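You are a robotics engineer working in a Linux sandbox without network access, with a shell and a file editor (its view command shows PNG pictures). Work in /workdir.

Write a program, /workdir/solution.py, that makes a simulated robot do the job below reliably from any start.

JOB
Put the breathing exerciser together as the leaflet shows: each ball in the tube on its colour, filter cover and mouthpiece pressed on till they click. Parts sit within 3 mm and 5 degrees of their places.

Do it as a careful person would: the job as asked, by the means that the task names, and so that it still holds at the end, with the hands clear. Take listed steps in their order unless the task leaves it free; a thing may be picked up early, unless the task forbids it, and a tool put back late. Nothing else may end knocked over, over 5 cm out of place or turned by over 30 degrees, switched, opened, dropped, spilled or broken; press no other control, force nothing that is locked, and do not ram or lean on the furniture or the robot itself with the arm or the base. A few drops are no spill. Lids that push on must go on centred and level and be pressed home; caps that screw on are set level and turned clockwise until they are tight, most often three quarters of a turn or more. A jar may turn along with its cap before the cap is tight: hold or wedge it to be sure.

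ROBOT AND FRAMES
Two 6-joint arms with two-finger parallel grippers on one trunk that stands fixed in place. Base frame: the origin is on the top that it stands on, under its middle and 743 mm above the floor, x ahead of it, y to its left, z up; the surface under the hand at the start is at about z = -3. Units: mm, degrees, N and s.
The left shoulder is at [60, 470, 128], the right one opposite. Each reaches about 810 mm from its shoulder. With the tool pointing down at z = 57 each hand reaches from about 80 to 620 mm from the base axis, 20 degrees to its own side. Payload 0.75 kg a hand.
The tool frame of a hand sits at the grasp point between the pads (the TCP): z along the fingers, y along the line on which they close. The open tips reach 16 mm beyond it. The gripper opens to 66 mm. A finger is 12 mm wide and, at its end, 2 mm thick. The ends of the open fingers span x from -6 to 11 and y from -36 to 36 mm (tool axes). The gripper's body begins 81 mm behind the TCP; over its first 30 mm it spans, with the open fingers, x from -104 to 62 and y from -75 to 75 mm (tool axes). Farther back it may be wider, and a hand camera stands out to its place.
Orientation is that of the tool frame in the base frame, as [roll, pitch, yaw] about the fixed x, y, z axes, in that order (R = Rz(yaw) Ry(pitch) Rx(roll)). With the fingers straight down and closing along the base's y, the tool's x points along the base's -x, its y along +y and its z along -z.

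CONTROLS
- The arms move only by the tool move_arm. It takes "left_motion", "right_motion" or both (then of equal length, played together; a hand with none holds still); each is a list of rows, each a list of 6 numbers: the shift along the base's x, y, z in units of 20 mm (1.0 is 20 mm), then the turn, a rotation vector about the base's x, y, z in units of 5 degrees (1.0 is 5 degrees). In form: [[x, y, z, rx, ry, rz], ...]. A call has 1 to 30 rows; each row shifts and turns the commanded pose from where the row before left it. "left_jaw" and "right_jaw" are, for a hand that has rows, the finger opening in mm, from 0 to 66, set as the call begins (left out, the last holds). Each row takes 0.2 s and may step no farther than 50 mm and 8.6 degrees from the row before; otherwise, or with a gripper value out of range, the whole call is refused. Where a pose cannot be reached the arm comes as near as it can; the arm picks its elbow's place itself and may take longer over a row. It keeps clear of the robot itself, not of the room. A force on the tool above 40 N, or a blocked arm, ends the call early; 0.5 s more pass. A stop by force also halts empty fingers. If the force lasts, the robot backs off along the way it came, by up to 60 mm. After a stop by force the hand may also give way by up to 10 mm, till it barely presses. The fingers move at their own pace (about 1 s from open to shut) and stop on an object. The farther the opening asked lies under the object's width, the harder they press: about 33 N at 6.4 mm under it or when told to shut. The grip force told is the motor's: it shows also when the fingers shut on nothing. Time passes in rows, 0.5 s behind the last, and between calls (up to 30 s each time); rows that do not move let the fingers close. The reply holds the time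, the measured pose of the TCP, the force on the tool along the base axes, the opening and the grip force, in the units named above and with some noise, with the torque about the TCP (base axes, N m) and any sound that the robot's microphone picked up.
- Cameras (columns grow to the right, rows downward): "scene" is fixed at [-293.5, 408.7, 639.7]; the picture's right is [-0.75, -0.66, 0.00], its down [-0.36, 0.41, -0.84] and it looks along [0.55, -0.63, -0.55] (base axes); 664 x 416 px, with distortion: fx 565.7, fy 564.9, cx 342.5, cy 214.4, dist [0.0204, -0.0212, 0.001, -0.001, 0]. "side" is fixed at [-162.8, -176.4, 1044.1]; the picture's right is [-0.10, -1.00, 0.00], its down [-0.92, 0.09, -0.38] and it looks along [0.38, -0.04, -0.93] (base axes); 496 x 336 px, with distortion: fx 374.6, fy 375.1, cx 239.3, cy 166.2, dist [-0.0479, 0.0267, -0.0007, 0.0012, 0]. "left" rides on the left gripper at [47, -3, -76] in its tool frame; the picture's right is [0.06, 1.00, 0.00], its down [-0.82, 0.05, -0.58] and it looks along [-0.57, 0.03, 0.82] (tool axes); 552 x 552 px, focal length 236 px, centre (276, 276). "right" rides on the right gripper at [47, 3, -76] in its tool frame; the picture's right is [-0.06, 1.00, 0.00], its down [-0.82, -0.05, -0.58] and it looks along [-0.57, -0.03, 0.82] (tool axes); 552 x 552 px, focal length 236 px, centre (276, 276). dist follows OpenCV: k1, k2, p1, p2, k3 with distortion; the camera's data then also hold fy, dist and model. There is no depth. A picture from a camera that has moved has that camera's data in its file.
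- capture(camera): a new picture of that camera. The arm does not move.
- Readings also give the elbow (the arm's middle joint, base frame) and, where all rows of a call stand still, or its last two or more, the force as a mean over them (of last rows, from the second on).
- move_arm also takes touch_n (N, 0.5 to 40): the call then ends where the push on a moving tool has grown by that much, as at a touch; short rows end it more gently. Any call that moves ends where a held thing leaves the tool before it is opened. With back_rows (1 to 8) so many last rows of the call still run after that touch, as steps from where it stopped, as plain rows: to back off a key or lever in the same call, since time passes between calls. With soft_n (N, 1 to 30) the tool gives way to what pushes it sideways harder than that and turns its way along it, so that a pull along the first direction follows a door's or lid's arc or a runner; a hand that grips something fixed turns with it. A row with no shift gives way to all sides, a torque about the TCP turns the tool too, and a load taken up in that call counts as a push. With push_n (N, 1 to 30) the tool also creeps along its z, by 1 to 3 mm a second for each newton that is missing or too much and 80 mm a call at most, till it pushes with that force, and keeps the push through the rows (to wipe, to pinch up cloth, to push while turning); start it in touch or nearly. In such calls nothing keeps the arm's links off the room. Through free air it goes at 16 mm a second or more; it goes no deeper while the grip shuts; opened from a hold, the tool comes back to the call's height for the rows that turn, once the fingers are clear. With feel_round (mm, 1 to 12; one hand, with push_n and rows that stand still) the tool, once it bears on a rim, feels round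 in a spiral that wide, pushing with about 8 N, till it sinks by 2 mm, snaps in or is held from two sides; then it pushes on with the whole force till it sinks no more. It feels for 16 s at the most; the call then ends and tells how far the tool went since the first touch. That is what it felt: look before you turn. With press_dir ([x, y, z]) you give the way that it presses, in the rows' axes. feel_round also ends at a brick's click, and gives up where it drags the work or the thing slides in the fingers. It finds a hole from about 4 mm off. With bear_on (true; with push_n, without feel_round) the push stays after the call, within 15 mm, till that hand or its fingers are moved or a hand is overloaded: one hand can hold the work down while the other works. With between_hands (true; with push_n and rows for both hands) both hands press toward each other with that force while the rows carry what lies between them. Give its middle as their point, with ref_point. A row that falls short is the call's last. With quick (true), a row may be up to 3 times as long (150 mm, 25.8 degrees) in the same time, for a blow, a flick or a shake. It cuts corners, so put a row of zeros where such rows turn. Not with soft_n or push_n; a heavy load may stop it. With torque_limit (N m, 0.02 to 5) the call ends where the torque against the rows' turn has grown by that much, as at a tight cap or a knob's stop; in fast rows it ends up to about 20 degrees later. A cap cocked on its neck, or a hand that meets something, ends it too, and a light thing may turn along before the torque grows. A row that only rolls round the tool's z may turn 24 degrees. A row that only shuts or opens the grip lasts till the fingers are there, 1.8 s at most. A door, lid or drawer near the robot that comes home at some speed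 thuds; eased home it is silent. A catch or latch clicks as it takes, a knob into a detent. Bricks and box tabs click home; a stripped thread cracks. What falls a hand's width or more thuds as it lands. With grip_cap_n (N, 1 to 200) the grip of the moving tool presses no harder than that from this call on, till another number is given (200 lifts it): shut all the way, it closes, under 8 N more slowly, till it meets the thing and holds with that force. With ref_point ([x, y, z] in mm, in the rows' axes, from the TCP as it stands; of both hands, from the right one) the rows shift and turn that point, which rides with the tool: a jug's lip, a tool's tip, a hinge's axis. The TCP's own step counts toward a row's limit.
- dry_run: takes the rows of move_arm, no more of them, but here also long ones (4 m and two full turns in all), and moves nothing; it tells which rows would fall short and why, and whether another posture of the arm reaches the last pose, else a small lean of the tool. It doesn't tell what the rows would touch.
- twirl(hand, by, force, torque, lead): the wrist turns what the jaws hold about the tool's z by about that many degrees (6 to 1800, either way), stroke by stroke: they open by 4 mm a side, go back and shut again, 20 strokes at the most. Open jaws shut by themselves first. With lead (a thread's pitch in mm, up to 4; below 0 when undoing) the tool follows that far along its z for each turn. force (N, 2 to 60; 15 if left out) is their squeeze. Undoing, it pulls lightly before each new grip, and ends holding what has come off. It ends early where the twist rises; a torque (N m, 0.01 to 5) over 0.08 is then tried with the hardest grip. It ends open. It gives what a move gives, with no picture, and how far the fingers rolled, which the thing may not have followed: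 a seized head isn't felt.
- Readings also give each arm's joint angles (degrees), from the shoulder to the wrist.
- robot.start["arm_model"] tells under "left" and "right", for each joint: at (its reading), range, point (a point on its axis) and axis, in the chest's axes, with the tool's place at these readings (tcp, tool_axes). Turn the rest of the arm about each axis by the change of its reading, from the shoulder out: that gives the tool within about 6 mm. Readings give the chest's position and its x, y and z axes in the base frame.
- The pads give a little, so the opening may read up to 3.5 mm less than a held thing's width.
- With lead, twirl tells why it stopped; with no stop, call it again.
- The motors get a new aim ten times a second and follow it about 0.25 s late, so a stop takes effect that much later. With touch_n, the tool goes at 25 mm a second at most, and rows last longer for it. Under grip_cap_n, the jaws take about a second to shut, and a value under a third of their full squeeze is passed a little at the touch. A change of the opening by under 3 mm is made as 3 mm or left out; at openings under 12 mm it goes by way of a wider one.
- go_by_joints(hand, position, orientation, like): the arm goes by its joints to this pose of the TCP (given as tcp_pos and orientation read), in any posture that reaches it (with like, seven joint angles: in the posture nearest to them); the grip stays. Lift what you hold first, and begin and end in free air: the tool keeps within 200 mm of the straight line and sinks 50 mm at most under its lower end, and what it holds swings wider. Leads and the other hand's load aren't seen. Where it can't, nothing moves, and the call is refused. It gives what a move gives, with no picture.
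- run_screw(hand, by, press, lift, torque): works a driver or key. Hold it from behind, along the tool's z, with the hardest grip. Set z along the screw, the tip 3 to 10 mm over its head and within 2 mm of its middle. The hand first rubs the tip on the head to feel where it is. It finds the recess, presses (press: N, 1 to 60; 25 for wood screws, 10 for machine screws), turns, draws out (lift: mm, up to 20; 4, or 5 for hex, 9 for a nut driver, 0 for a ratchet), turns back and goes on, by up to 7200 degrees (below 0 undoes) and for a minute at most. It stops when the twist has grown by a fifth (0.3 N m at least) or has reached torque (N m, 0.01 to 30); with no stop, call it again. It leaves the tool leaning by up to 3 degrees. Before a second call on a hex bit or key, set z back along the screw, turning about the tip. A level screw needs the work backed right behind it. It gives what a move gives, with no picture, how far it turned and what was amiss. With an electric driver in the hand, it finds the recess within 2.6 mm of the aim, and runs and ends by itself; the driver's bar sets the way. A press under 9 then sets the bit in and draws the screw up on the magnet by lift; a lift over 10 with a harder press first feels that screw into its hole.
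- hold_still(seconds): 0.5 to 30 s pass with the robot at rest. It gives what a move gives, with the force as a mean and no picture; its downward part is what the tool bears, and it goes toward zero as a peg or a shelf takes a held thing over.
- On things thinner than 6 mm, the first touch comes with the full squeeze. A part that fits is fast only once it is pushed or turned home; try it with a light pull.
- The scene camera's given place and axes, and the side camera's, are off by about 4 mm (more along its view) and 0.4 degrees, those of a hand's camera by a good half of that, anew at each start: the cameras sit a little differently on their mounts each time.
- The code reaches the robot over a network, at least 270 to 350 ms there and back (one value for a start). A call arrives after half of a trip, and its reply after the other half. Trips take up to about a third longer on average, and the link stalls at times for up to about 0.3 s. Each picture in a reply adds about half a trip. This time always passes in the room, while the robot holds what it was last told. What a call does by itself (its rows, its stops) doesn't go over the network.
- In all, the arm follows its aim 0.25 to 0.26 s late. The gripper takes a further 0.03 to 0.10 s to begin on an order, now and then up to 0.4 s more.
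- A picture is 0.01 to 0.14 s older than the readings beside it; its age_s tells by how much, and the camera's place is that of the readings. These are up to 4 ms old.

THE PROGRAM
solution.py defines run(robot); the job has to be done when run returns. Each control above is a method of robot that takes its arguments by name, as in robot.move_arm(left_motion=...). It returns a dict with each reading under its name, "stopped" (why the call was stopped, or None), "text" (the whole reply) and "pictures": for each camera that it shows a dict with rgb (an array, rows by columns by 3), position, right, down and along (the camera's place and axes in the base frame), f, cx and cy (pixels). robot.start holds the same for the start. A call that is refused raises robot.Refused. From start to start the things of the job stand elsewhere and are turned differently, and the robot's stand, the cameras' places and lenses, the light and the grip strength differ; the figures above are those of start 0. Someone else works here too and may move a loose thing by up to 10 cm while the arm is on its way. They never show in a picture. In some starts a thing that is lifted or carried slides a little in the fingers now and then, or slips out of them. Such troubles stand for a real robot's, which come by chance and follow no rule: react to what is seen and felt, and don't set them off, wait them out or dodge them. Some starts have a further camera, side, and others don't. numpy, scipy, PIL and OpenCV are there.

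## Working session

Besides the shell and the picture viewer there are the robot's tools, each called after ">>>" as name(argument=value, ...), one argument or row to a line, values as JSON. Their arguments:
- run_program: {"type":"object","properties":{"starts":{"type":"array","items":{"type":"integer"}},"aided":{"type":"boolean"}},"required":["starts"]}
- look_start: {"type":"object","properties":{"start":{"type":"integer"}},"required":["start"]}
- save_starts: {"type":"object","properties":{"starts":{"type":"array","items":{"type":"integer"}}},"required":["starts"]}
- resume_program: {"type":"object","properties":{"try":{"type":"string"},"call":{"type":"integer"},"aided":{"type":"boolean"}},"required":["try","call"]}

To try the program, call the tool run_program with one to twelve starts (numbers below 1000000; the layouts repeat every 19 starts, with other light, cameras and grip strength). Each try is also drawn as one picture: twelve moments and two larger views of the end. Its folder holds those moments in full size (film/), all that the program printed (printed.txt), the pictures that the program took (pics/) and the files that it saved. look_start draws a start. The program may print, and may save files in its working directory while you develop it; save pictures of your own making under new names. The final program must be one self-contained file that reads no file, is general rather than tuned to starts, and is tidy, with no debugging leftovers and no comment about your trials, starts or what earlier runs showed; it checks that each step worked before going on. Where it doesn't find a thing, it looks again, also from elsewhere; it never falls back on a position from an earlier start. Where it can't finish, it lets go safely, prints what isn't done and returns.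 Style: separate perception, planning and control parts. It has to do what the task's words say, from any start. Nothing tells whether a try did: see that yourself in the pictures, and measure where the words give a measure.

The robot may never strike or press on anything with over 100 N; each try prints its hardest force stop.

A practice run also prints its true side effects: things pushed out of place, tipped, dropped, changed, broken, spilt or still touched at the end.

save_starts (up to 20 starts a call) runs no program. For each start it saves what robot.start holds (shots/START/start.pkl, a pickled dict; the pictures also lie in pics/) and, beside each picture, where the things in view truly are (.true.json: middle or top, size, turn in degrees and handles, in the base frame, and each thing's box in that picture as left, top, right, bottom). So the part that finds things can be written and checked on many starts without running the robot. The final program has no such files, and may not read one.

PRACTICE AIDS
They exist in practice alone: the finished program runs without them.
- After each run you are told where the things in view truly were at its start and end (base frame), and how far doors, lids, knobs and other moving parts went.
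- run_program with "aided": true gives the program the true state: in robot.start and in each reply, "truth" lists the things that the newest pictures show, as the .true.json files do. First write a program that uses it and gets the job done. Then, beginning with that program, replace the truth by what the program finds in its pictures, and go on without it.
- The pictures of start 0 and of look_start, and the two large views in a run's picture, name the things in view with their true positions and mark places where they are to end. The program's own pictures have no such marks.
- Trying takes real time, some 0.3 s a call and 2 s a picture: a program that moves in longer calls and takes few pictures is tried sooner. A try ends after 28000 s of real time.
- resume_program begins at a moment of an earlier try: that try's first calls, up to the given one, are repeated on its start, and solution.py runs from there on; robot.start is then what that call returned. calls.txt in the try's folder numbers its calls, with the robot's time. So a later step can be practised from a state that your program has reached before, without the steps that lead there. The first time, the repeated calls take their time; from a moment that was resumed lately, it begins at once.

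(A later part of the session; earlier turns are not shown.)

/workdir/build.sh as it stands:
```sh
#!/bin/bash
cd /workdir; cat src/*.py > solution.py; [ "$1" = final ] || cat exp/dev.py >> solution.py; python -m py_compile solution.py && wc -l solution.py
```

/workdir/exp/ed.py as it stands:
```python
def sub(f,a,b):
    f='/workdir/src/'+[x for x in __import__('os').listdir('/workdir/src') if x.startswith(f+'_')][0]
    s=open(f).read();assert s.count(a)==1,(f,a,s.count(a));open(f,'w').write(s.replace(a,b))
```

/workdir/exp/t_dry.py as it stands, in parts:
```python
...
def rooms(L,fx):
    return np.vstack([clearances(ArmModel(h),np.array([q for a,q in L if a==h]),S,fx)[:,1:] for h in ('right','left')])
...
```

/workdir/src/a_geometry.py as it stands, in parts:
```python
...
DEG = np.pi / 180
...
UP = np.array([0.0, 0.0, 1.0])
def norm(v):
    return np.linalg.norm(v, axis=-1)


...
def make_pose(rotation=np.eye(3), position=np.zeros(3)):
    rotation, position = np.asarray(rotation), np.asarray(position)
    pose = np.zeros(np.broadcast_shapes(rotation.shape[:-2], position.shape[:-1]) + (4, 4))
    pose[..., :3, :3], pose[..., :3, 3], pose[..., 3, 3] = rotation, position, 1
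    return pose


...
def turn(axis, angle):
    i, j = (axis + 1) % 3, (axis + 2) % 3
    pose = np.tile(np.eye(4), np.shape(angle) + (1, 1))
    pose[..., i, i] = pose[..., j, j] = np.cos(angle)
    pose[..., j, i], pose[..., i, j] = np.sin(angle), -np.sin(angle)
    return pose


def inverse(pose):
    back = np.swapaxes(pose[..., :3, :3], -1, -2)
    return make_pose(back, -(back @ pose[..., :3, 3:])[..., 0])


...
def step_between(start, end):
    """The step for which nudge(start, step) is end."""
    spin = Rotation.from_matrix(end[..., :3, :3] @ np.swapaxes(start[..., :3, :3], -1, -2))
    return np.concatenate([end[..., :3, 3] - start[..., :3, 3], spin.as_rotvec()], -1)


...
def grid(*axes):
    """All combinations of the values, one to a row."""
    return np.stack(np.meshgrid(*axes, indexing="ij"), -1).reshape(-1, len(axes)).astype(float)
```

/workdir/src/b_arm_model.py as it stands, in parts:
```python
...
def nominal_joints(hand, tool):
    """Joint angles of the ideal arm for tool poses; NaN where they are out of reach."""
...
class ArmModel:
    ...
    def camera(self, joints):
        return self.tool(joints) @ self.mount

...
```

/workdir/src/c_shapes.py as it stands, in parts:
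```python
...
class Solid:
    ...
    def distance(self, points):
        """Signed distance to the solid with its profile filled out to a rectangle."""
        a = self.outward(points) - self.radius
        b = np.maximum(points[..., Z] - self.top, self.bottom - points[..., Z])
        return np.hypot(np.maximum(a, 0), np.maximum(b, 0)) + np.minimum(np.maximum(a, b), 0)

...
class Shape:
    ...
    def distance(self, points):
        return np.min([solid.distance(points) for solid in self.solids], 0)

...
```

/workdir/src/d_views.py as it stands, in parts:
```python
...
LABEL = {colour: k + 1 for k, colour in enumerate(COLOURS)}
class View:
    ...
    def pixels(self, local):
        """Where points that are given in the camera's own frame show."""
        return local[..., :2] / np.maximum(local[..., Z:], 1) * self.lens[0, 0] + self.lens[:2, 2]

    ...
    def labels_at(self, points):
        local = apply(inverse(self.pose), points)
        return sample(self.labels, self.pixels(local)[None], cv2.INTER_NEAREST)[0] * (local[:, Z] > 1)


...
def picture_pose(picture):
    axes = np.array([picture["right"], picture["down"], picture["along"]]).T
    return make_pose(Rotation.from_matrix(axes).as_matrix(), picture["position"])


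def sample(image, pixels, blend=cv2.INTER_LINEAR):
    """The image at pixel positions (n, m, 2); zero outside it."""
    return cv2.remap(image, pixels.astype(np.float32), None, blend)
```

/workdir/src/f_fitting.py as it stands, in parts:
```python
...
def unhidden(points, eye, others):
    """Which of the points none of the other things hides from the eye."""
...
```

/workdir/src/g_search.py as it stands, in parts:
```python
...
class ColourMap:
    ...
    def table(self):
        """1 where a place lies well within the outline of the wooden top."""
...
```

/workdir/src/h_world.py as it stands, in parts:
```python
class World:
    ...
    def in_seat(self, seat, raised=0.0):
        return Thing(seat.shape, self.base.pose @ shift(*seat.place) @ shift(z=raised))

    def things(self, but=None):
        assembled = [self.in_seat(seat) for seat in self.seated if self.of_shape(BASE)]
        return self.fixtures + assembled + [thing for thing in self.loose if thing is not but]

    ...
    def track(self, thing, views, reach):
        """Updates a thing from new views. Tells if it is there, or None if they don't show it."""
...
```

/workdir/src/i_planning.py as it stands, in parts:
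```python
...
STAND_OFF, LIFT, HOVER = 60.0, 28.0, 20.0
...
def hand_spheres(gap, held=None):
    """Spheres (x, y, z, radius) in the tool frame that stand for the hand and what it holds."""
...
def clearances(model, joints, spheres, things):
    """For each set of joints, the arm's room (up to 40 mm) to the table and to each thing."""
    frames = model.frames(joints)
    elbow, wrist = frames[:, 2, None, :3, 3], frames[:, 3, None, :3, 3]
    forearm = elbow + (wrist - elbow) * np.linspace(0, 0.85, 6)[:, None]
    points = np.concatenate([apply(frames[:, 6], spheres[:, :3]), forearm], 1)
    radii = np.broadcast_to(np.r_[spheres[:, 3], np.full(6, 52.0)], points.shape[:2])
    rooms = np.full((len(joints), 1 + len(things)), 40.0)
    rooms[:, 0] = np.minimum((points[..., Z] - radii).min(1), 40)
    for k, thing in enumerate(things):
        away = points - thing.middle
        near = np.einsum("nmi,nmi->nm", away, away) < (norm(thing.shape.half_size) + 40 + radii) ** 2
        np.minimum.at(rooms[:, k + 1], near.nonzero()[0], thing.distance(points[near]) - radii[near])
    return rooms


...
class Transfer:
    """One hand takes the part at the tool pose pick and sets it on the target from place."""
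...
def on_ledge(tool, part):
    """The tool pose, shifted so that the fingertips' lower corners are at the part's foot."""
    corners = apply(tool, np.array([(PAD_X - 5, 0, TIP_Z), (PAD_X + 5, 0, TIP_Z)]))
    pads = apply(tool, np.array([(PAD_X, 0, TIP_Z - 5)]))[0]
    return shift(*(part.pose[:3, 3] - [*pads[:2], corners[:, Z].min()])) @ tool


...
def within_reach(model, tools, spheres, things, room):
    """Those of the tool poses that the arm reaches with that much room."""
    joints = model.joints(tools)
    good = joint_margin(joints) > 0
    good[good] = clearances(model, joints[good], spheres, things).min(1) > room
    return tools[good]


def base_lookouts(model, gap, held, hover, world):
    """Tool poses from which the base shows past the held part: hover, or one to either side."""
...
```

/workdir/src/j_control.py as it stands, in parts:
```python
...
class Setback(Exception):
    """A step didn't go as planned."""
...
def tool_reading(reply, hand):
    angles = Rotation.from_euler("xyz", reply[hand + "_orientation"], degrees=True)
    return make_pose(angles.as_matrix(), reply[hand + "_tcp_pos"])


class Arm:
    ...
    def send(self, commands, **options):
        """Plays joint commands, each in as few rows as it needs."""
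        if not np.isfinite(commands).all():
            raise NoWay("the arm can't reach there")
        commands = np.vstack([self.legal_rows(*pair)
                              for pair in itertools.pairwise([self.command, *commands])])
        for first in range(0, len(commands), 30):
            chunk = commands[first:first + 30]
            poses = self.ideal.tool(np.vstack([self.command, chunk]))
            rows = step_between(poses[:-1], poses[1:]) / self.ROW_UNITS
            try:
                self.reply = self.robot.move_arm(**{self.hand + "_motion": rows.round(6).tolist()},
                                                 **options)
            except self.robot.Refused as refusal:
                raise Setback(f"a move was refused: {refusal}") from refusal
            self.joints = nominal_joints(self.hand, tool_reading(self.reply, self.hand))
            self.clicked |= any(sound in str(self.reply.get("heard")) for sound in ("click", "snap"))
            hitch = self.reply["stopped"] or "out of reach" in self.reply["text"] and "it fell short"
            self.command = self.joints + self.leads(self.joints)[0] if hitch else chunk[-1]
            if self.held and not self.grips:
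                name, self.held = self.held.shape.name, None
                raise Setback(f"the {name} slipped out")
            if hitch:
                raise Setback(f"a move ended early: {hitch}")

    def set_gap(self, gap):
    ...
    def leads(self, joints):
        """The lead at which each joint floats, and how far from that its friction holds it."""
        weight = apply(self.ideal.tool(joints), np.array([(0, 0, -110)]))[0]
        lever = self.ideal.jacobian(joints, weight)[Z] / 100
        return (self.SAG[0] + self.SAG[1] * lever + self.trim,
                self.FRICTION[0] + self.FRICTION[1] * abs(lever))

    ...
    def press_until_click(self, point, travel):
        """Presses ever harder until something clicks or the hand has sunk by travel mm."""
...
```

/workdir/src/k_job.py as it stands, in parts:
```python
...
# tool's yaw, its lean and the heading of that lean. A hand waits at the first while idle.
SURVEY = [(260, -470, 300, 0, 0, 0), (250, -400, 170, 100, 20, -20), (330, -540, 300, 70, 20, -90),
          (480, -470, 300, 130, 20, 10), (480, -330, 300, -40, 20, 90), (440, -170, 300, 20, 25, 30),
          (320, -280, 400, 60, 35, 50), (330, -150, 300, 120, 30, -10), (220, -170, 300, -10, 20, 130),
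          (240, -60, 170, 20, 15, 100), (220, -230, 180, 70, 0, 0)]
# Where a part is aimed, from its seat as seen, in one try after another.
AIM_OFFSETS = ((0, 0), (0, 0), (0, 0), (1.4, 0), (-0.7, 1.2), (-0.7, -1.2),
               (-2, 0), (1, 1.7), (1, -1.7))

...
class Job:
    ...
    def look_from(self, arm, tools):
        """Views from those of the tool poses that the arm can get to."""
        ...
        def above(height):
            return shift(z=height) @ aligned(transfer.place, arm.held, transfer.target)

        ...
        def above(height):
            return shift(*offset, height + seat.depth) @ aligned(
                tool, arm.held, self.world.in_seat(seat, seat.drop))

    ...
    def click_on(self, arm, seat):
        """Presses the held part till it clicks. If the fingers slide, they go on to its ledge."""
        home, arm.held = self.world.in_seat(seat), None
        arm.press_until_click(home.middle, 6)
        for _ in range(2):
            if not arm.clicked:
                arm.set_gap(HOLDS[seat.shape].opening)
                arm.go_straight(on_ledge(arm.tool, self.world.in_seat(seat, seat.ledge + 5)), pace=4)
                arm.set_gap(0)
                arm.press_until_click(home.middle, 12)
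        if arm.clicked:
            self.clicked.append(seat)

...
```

View /workdir/tmp/a.png

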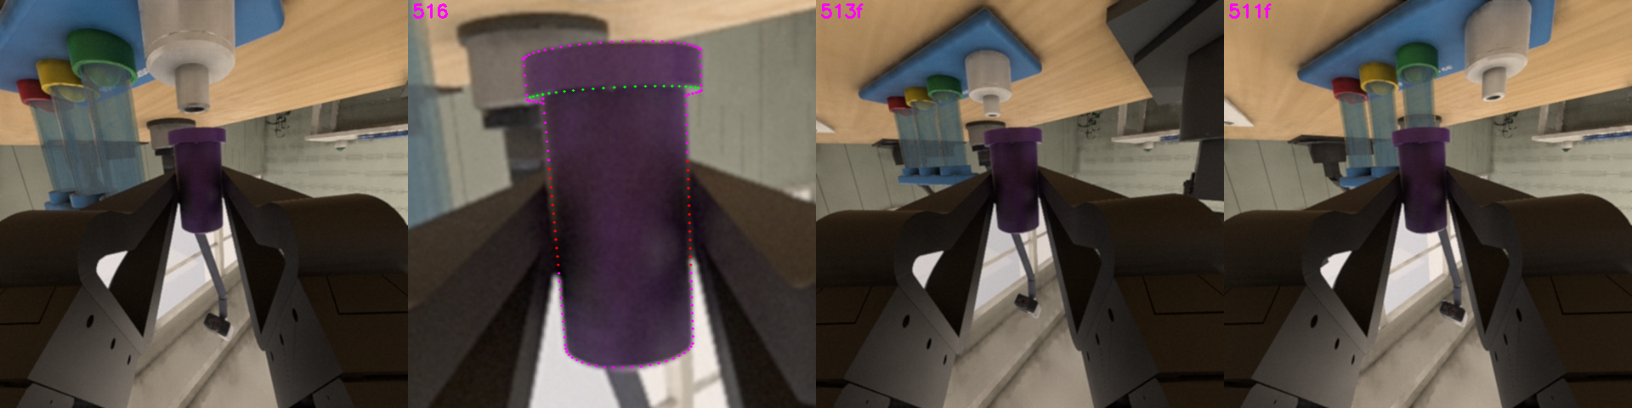

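```bash
cd /workdir && cat src/e_calibration.py; awk 'length>100{print FILENAME":"FNR": "$0}' src/*.py | sed 's/src\///' | wc -l; python -m pyflakes --version
```

```text
# ======================================================================================
# Perception: calibrating the arms from their own pictures
# ======================================================================================

def locate_mount(views):
    """Sets where one hand's camera sits, from where its open fingertips show."""
    view, model = views[0], views[0].model
    picture = np.percentile([v.rgb[..., 0] for v in views], 65, axis=0).astype(np.float32)
    lines = [((FINGERTIP + [0, view.gap / 2, 0]) * [1, side, 1])[::side] for side in (-1, 1)]
    ends = np.array([pair for line in lines for pair in zip(line, line[1:])])
    points = np.vstack([a + (b - a) * np.linspace(0.15, 0.85, 10)[:, None] for a, b in ends])
    along = np.repeat(ends[:, 1] - ends[:, 0], 10, 0)
    for reach in (20, 10, 5, 3, 3):
        axes, local = model.mount[:3, :3], apply(inverse(model.mount), points)
        planes = np.cross(local, along @ axes)
        planes /= norm(planes[:, :2])[:, None]
        offsets = np.arange(-reach, reach, 0.25)
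        lanes = view.pixels(local)[:, None] + planes[:, None, :2] * offsets[:, None]
        miss = offsets[ndimage.gaussian_filter1d(sample(picture, lanes), 3, order=1).argmax(1)]
        weight = 1 / (1 + (3 * miss / reach) ** 2)
        slopes = -planes @ axes.T * view.lens[0, 0] / local[:, Z:]
        model.errors[6, :3] += np.linalg.lstsq(slopes * weight[:, None], miss * weight)[0]


def detect_features(view):
    sift = cv2.SIFT_create(2000, contrastThreshold=0.012, enable_precise_upscale=True)
    grey = cv2.cvtColor(view.rgb, cv2.COLOR_RGB2GRAY)
    clear = cv2.erode(view.clear, np.ones((9, 9)))
    spots, codes = sift.detectAndCompute(grey, clear)
    if codes is None:
        return np.zeros((0, 3)), np.zeros((0, 128), np.float32)
    return (np.array([(*spot.pt, spot.size) for spot in spots]),
            np.sqrt(codes / (codes.sum(1, keepdims=True) + 1e-6)))


def match_features(first, second, lens):
    """Index pairs of features that are each other's clear best and fit one camera motion."""
    none = np.zeros((0, 2), int)
    if min(len(first[0]), len(second[0])) < 20:
        return none
    likeness = first[1] @ second[1].T
    mine, best, best_back = np.arange(len(likeness)), likeness.argmax(1), likeness.argmax(0)
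    top = likeness[mine, best]
    likeness[mine, best] = 0
    pairs = np.c_[mine, best][(best_back[best] == mine) & (1 - top < 0.62 * (1 - likeness.max(1)))]
    if len(pairs) < 16:
        return none
    _, fits = cv2.findEssentialMat(first[0][pairs[:, 0], :2], second[0][pairs[:, 1], :2], lens,
                                   cv2.USAC_FAST, 0.99, 1.0)
    return none if fits is None or fits.sum() < 14 else pairs[fits[:, 0] > 0]


def feature_tracks(views):
    """For each sighting of a point that shows in several views: view, point, pixel and size."""
    features = [detect_features(view) for view in views]
    first = np.cumsum([0] + [len(spots) for spots, _ in features])
    links = np.vstack([match_features(features[i], features[j], views[i].lens) + first[[i, j]]
                       for i, j in itertools.combinations(range(len(views)), 2)])
    graph = sparse.coo_matrix((np.ones(len(links)), links.T), (first[-1], first[-1]))
    point = connected_components(graph, directed=False)[1]
    view = np.repeat(np.arange(len(views)), np.diff(first))
    _, group, count = np.unique(point * len(views) + view, return_inverse=True, return_counts=True)
    keep = count[group] == 1
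    keep &= np.bincount(point, keep)[point] >= 3
    spots = np.vstack([spots for spots, _ in features])[keep]
    return view[keep], np.unique(point[keep], return_inverse=True)[1], spots[:, :2], spots[:, 2]


def sum_by(index, values):
    total = np.zeros((index.max() + 1,) + values.shape[1:])
    np.add.at(total, index, values)
    return total


def block_rows(blocks, columns, count):
    """A sparse matrix with one block in each block row, in the given block column."""
    shape = (blocks.shape[0] * blocks.shape[1], count * blocks.shape[2])
    return sparse.bsr_matrix((blocks, columns, np.arange(len(blocks) + 1)), shape).tocsr()


class Calibration:
    """Bundle adjustment of both arms' errors and of the points that their cameras saw."""

    MIDDLE = np.array([300.0, 0.0, 250.0])

    def __init__(self, views, models):
        self.views, self.models = views, models
        self.view, self.point, self.pixel, size = feature_tracks(views)
        self.blur = np.maximum(1, size / 4)
        lenses = np.array([view.lens for view in views])[self.view]
        self.focal = lenses[:, 0, :1]
        self.slope = (self.pixel - lenses[:, :2, 2]) / self.focal
        spread = np.tile([1.0] * 3 + [0.4 * DEG] * 3, (7, 1))
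        spread[range(6), 3 + np.array(JOINT_AXES)] = 3 * DEG
        spread[6] = [0.3] * 3 + [0.2 * DEG] * 3
        self.stiffness = np.tile(spread.ravel() ** -2, len(HANDS))
        self.expected = self.errors() * np.tile(np.repeat([0] * 6 + [1], 6), len(HANDS))
        self.points = self.point_spread = self.miss = None

    def errors(self):
        return np.concatenate([self.models[hand].errors.ravel() for hand in HANDS])

    def solve(self):
        """Updates the arm models and returns the well-fixed points."""
        for step in range(26):
            if step in (0, 6, 9):
                self.triangulate(trust=0.99999 if step else 0.97)
            self.improve(tolerance=max(0.45, 20 * 0.65 ** step))
        good = np.bincount(self.point, self.miss < 1)
        return self.points[(good >= 3) & (self.point_spread < 2.5)]

    def triangulate(self, trust):
        cameras = np.array([view.pose for view in self.views])[self.view]
        rays = unit(np.einsum("nij,nj->ni", cameras[:, :3, :3],
                              np.c_[self.slope, np.ones(len(cameras))]))
        reach = cameras[:, Z, 3] / np.maximum(-rays[:, Z], 0.3)
        guess = cameras[:, :3, 3] + rays * reach[:, None]
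        across = np.eye(3) - trust * rays[:, :, None] * rays[:, None, :]
        self.points = np.linalg.solve(sum_by(self.point, across),
                                      sum_by(self.point, across @ guess[..., None]))[..., 0]

    def camera_by_errors(self):
        """How each view's camera shifts and turns with each of the arms' errors."""
        result = np.zeros((len(self.views), 6, len(HANDS), 7, 6))
        for rows, view in zip(result, self.views):
            frames = view.model.frames(view.joints)
            levers = frames[:, :3, 3] - view.pose[:3, 3]
            levers[6] = 0
            own = rows[:, HANDS.index(view.model.hand)]
            for k, axes in enumerate(frames[:, :3, :3]):
                own[:, k] = np.block([[axes, cross_matrix(levers[k]) @ axes], [0 * axes, axes]])
        return result.reshape(6 * len(self.views), -1)

    def improve(self, tolerance):
        cameras = np.array([view.pose for view in self.views])[self.view]
        back = cameras[:, :3, :3].transpose(0, 2, 1)
        sight = self.points[self.point] - cameras[:, :3, 3]
        local = (back @ sight[..., None])[..., 0]
        depth = np.maximum(local[:, Z:], 20)
        slope = local[:, :2] / depth
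        miss = (slope - self.slope) * self.focal
        self.miss = norm(miss)
        weight = ((1 + (self.miss / self.blur / tolerance) ** 2) ** -0.7
                  * (local[:, Z] > 20) / (0.3 * self.blur))[:, None]
        by_point = (back[:, :2] - slope[..., None] * back[:, 2:]) * (
            self.focal * weight / depth)[..., None]
        by_camera = np.concatenate([-by_point, by_point @ cross_matrix(sight)], 2)
        distance = norm(self.points - self.MIDDLE)
        spread = np.linalg.inv(sum_by(self.point, by_point.transpose(0, 2, 1) @ by_point)
                               + np.eye(3) / (3 * distance[:, None, None]) ** 2)
        self.point_spread = np.sqrt(np.trace(spread, axis1=1, axis2=2))

        count, residual = len(self.points), (miss * weight).ravel()
        a = block_rows(by_camera, self.view, len(self.views))
        b = block_rows(by_point, self.point, count)
        spread, mixed = block_rows(spread, np.arange(count), count), a.T @ b
        chain = self.camera_by_errors()
        normal = chain.T @ (a.T @ a - mixed @ spread @ mixed.T).toarray() @ chain
        pull = chain.T @ (a.T @ residual - mixed @ (spread @ (b.T @ residual)))
        change = -np.linalg.solve(normal + np.diag(self.stiffness),
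                                  pull + self.stiffness * (self.errors() - self.expected))
        moves = -(spread @ (b.T @ residual + mixed.T @ (chain @ change))).reshape(-1, 3)
        self.points += moves * np.minimum(1, 0.3 * distance / (norm(moves) + 1e-9))[:, None]
        for hand, part in zip(HANDS, change.reshape(len(HANDS), 7, 6)):
            self.models[hand].errors += part
        for view in self.views:
            view.locate()
22
python3.13: No module named pyflakes
```

```bash
cd /workdir && awk 'length>100{print substr(FILENAME,5,1)":"FNR":"$0}' src/*.py; ./build.sh
```

```text
d:34:        self.joints = nominal_joints(model.hand, picture_pose(picture) @ inverse(model.nominal_mount))
d:53:            cv2.fillConvexPoly(clear, np.int32(np.round(outline * self.lens[0, 0] + self.lens[:2, 2])), 0)
d:59:        red, green, blue = cv2.split(np.log(cv2.GaussianBlur(self.rgb + np.float32(4), (0, 0), 0.6)))
d:61:        wood = (abs(tones[0] - table[0]) < 0.1) & (abs(tones[1] - table[1]) < 0.13) & (self.clear > 0)
d:78:        return sample(self.labels, self.pixels(local)[None], cv2.INTER_NEAREST)[0] * (local[:, Z] > 1)
f:17:            steps = np.clip(nearest[close, None] + np.arange(-size, size, 4), 3, length[close, None])
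h:138:    return np.mean(view.labels_at(ball.middle + grid(span, span, [5])) == LABEL[ball.shape.colour]) > 0.3
i:98:        near = np.einsum("nmi,nmi->nm", away, away) < (norm(thing.shape.half_size) + 40 + radii) ** 2
i:99:        np.minimum.at(rooms[:, k + 1], near.nonzero()[0], thing.distance(points[near]) - radii[near])
i:175:            transfers.append(Transfer(costs[k], model.hand, k, part, picks[k], held, target, places[k]))
i:298:        spin = min(step_between(carried, target.pose @ turn(Z, np.array([0, np.pi])))[:, 3:], key=norm)
i:320:    shown = (abs(local[:, :2]) < 1.05 * local[:, Z:]).all(1) & unhidden(points, camera[:3, 3], others)
i:339:    tools = within_reach(model, make_pose(position=offsets + 0.1 * norm(offsets)[:, None] * UP) @ hover,
i:351:    best = [max(side, key=worth) for side in (tools[sideways < -9], tools[sideways > 9]) if len(side)]
i:387:    return np.linspace(start, end, 2 + int(abs((end - start) * [1, 1, 1, 0.5, 0.5, 0.3]).max() / DEG))
i:421:        wanted = (end_rooms - 0.2 * abs(end_rooms) - 2 + 0.1 * norm(away).mean(-1)[..., None]).min(0)
j:87:            self.clicked |= any(sound in str(self.reply.get("heard")) for sound in ("click", "snap"))
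j:88:            hitch = self.reply["stopped"] or "out of reach" in self.reply["text"] and "it fell short"
k:8:          (480, -470, 300, 130, 20, 10), (480, -330, 300, -40, 20, 90), (440, -170, 300, 20, 25, 30),
k:9:          (320, -280, 400, 60, 35, 50), (330, -150, 300, 120, 30, -10), (220, -170, 300, -10, 20, 130),
k:169:        views = self.look_from(arm, base_lookouts(arm.model, arm.gap, arm.held, above(HOVER), self.world))
k:201:                arm.go_straight(on_ledge(arm.tool, self.world.in_seat(seat, seat.ledge + 5)), pace=4)
2234 solution.py
```

```bash
cd /workdir && cat > /tmp/e2.py <<'E'
exec(open('exp/ed.py').read())
sub('d','''        self.joints = nominal_joints(model.hand, picture_pose(picture) @ inverse(model.nominal_mount))
''','''        reading = picture_pose(picture) @ inverse(model.nominal_mount)
        self.joints = nominal_joints(model.hand, reading)
''')
sub('d','''            cv2.fillConvexPoly(clear, np.int32(np.round(outline * self.lens[0, 0] + self.lens[:2, 2])), 0)
''','''            corners = np.round(outline * self.lens[0, 0] + self.lens[:2, 2])
            cv2.fillConvexPoly(clear, np.int32(corners), 0)
''')
sub('d','''        red, green, blue = cv2.split(np.log(cv2.GaussianBlur(self.rgb + np.float32(4), (0, 0), 0.6)))
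''','''        smooth = cv2.GaussianBlur(self.rgb + np.float32(4), (0, 0), 0.6)
        red, green, blue = cv2.split(np.log(smooth))
''')
sub('d','''        wood = (abs(tones[0] - table[0]) < 0.1) & (abs(tones[1] - table[1]) < 0.13) & (self.clear > 0)
''','''        wood = ((abs(tones[0] - table[0]) < 0.1) & (abs(tones[1] - table[1]) < 0.13)
                & (self.clear > 0))
''')
sub('d','''        return sample(self.labels, self.pixels(local)[None], cv2.INTER_NEAREST)[0] * (local[:, Z] > 1)
''','''        labels = sample(self.labels, self.pixels(local)[None], cv2.INTER_NEAREST)[0]
        return labels * (local[:, Z] > 1)
''')
sub('f','''            steps = np.clip(nearest[close, None] + np.arange(-size, size, 4), 3, length[close, None])
''','''            steps = (nearest[close, None] + np.arange(-size, size, 4)).clip(3, length[close, None])
''')
sub('h','''    return np.mean(view.labels_at(ball.middle + grid(span, span, [5])) == LABEL[ball.shape.colour]) > 0.3
''','''    labels = view.labels_at(ball.middle + grid(span, span, [5]))
    return bool(np.mean(labels == LABEL[ball.shape.colour]) > 0.3)
''')
sub('i','''        away = points - thing.middle
        near = np.einsum("nmi,nmi->nm", away, away) < (norm(thing.shape.half_size) + 40 + radii) ** 2
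        np.minimum.at(rooms[:, k + 1], near.nonzero()[0], thing.distance(points[near]) - radii[near])
''','''        away, size = points - thing.middle, norm(thing.shape.half_size)
        near = np.einsum("nmi,nmi->nm", away, away) < (size + 40 + radii) ** 2
        np.minimum.at(rooms[:, k], near.nonzero()[0], thing.distance(points[near]) - radii[near])
''')
sub('i','''    for k, thing in enumerate(things):
        away''','''    for k, thing in enumerate(things, start=1):
        away''')
sub('i','''            transfers.append(Transfer(costs[k], model.hand, k, part, picks[k], held, target, places[k]))
''','''            transfers.append(
                Transfer(costs[k], model.hand, k, part, picks[k], held, target, places[k]))
''')
sub('i','''        spin = min(step_between(carried, target.pose @ turn(Z, np.array([0, np.pi])))[:, 3:], key=norm)
''','''        either_way = target.pose @ turn(Z, np.array([0, np.pi]))
        spin = min(step_between(carried, either_way)[:, 3:], key=norm)
''')
sub('i','''    shown = (abs(local[:, :2]) < 1.05 * local[:, Z:]).all(1) & unhidden(points, camera[:3, 3], others)
''','''    shown = (abs(local[:, :2]) < 1.05 * local[:, Z:]).all(1)
    shown &= unhidden(points, camera[:3, 3], others)
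''')
sub('i','''    tools = within_reach(model, make_pose(position=offsets + 0.1 * norm(offsets)[:, None] * UP) @ hover,
                      hand_spheres(gap, held), world.things(), 10)
''','''    tools = make_pose(position=offsets + 0.1 * norm(offsets)[:, None] * UP) @ hover
    tools = within_reach(model, tools, hand_spheres(gap, held), world.things(), 10)
''')
sub('i','''    best = [max(side, key=worth) for side in (tools[sideways < -9], tools[sideways > 9]) if len(side)]
''','''    sides = tools[sideways < -9], tools[sideways > 9]
    best = [max(side, key=worth) for side in sides if len(side)]
''')
sub('i','''    return np.linspace(start, end, 2 + int(abs((end - start) * [1, 1, 1, 0.5, 0.5, 0.3]).max() / DEG))
''','''    span = abs((end - start) * [1, 1, 1, 0.5, 0.5, 0.3]).max()
    return np.linspace(start, end, 2 + int(span / DEG))
''')
sub('i','''        wanted = (end_rooms - 0.2 * abs(end_rooms) - 2 + 0.1 * norm(away).mean(-1)[..., None]).min(0)
''','''        widening = 0.1 * norm(away).mean(-1)[..., None]
        wanted = (end_rooms - 0.2 * abs(end_rooms) - 2 + widening).min(0)
''')
sub('j','''            self.joints = nominal_joints(self.hand, tool_reading(self.reply, self.hand))
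            self.clicked |= any(sound in str(self.reply.get("heard")) for sound in ("click", "snap"))
            hitch = self.reply["stopped"] or "out of reach" in self.reply["text"] and "it fell short"
            self.command = self.joints + self.leads(self.joints)[0] if hitch else chunk[-1]
            if self.held and not self.grips:
                name, self.held = self.held.shape.name, None
                raise Setback(f"the {name} slipped out")
            if hitch:
                raise Setback(f"a move ended early: {hitch}")
''','''            self.command = chunk[-1]
            self.check_reply()

    def check_reply(self):
        self.joints = nominal_joints(self.hand, tool_reading(self.reply, self.hand))
        self.clicked |= any(sound in str(self.reply.get("heard")) for sound in ("click", "snap"))
        hitch = self.reply["stopped"] or ("out of reach" in self.reply["text"] and "it fell short")
        if hitch:
            self.command = self.joints + self.leads(self.joints)[0]
        if self.held and not self.grips:
            name, self.held = self.held.shape.name, None
            raise Setback(f"the {name} slipped out")
        if hitch:
            raise Setback(f"a move ended early: {hitch}")
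''')
s=open('src/k_job.py').read();a=s.index('SURVEY = [');b=s.index('# Where a part is aimed')
s=s[:a]+'''SURVEY = [(260, -470, 300, 0, 0, 0), (250, -400, 170, 100, 20, -20),
          (330, -540, 300, 70, 20, -90), (480, -470, 300, 130, 20, 10),
          (480, -330, 300, -40, 20, 90), (440, -170, 300, 20, 25, 30),
          (320, -280, 400, 60, 35, 50), (330, -150, 300, 120, 30, -10),
          (220, -170, 300, -10, 20, 130), (240, -60, 170, 20, 15, 100),
          (220, -230, 180, 70, 0, 0)]
'''+s[b:];open('src/k_job.py','w').write(s)
sub('k','''        views = self.look_from(arm, base_lookouts(arm.model, arm.gap, arm.held, above(HOVER), self.world))
        if not self.world.track(self.world.base, views, 6):
''','''        tools = base_lookouts(arm.model, arm.gap, arm.held, above(HOVER), self.world)
        if not self.world.track(self.world.base, self.look_from(arm, tools), 6):
''')
sub('k','''        arm.press_until_click(home.middle, 6)
''','''        over_ledge = self.world.in_seat(seat, seat.ledge + 5)
        arm.press_until_click(home.middle, 6)
''')
sub('k','on_ledge(arm.tool, self.world.in_seat(seat, seat.ledge + 5))','on_ledge(arm.tool, over_ledge)')
E
python /tmp/e2.py; awk 'length>100{print substr(FILENAME,5,1)":"FNR":"$0}' src/*.py; ./build.sh; python -c "print([1900+k for k in range(19)],1900%19)"
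cat > exp/chk.py <<'E'
# end check from aided logs
import pickle,numpy as np,glob,sys,re
for f in sorted(glob.glob(f'/workdir/runs/{sys.argv[1]}*/dev.txt')):
    s=open(f).read();print(f.split('/')[3],'retries',[m for m in re.findall(r'PUSH (\S+).* False',s)].__len__(),'homeF',s.count('HOME')-len(re.findall('HOME.*True',s)),'ballF',s.count('BALL False'),'ledge',s.count('gap 0 '),'picks',s.count('PICK'))
E
```

```text
2254 solution.py
[1900, 1901, 1902, 1903, 1904, 1905, 1906, 1907, 1908, 1909, 1910, 1911, 1912, 1913, 1914, 1915, 1916, 1917, 1918] 0
```

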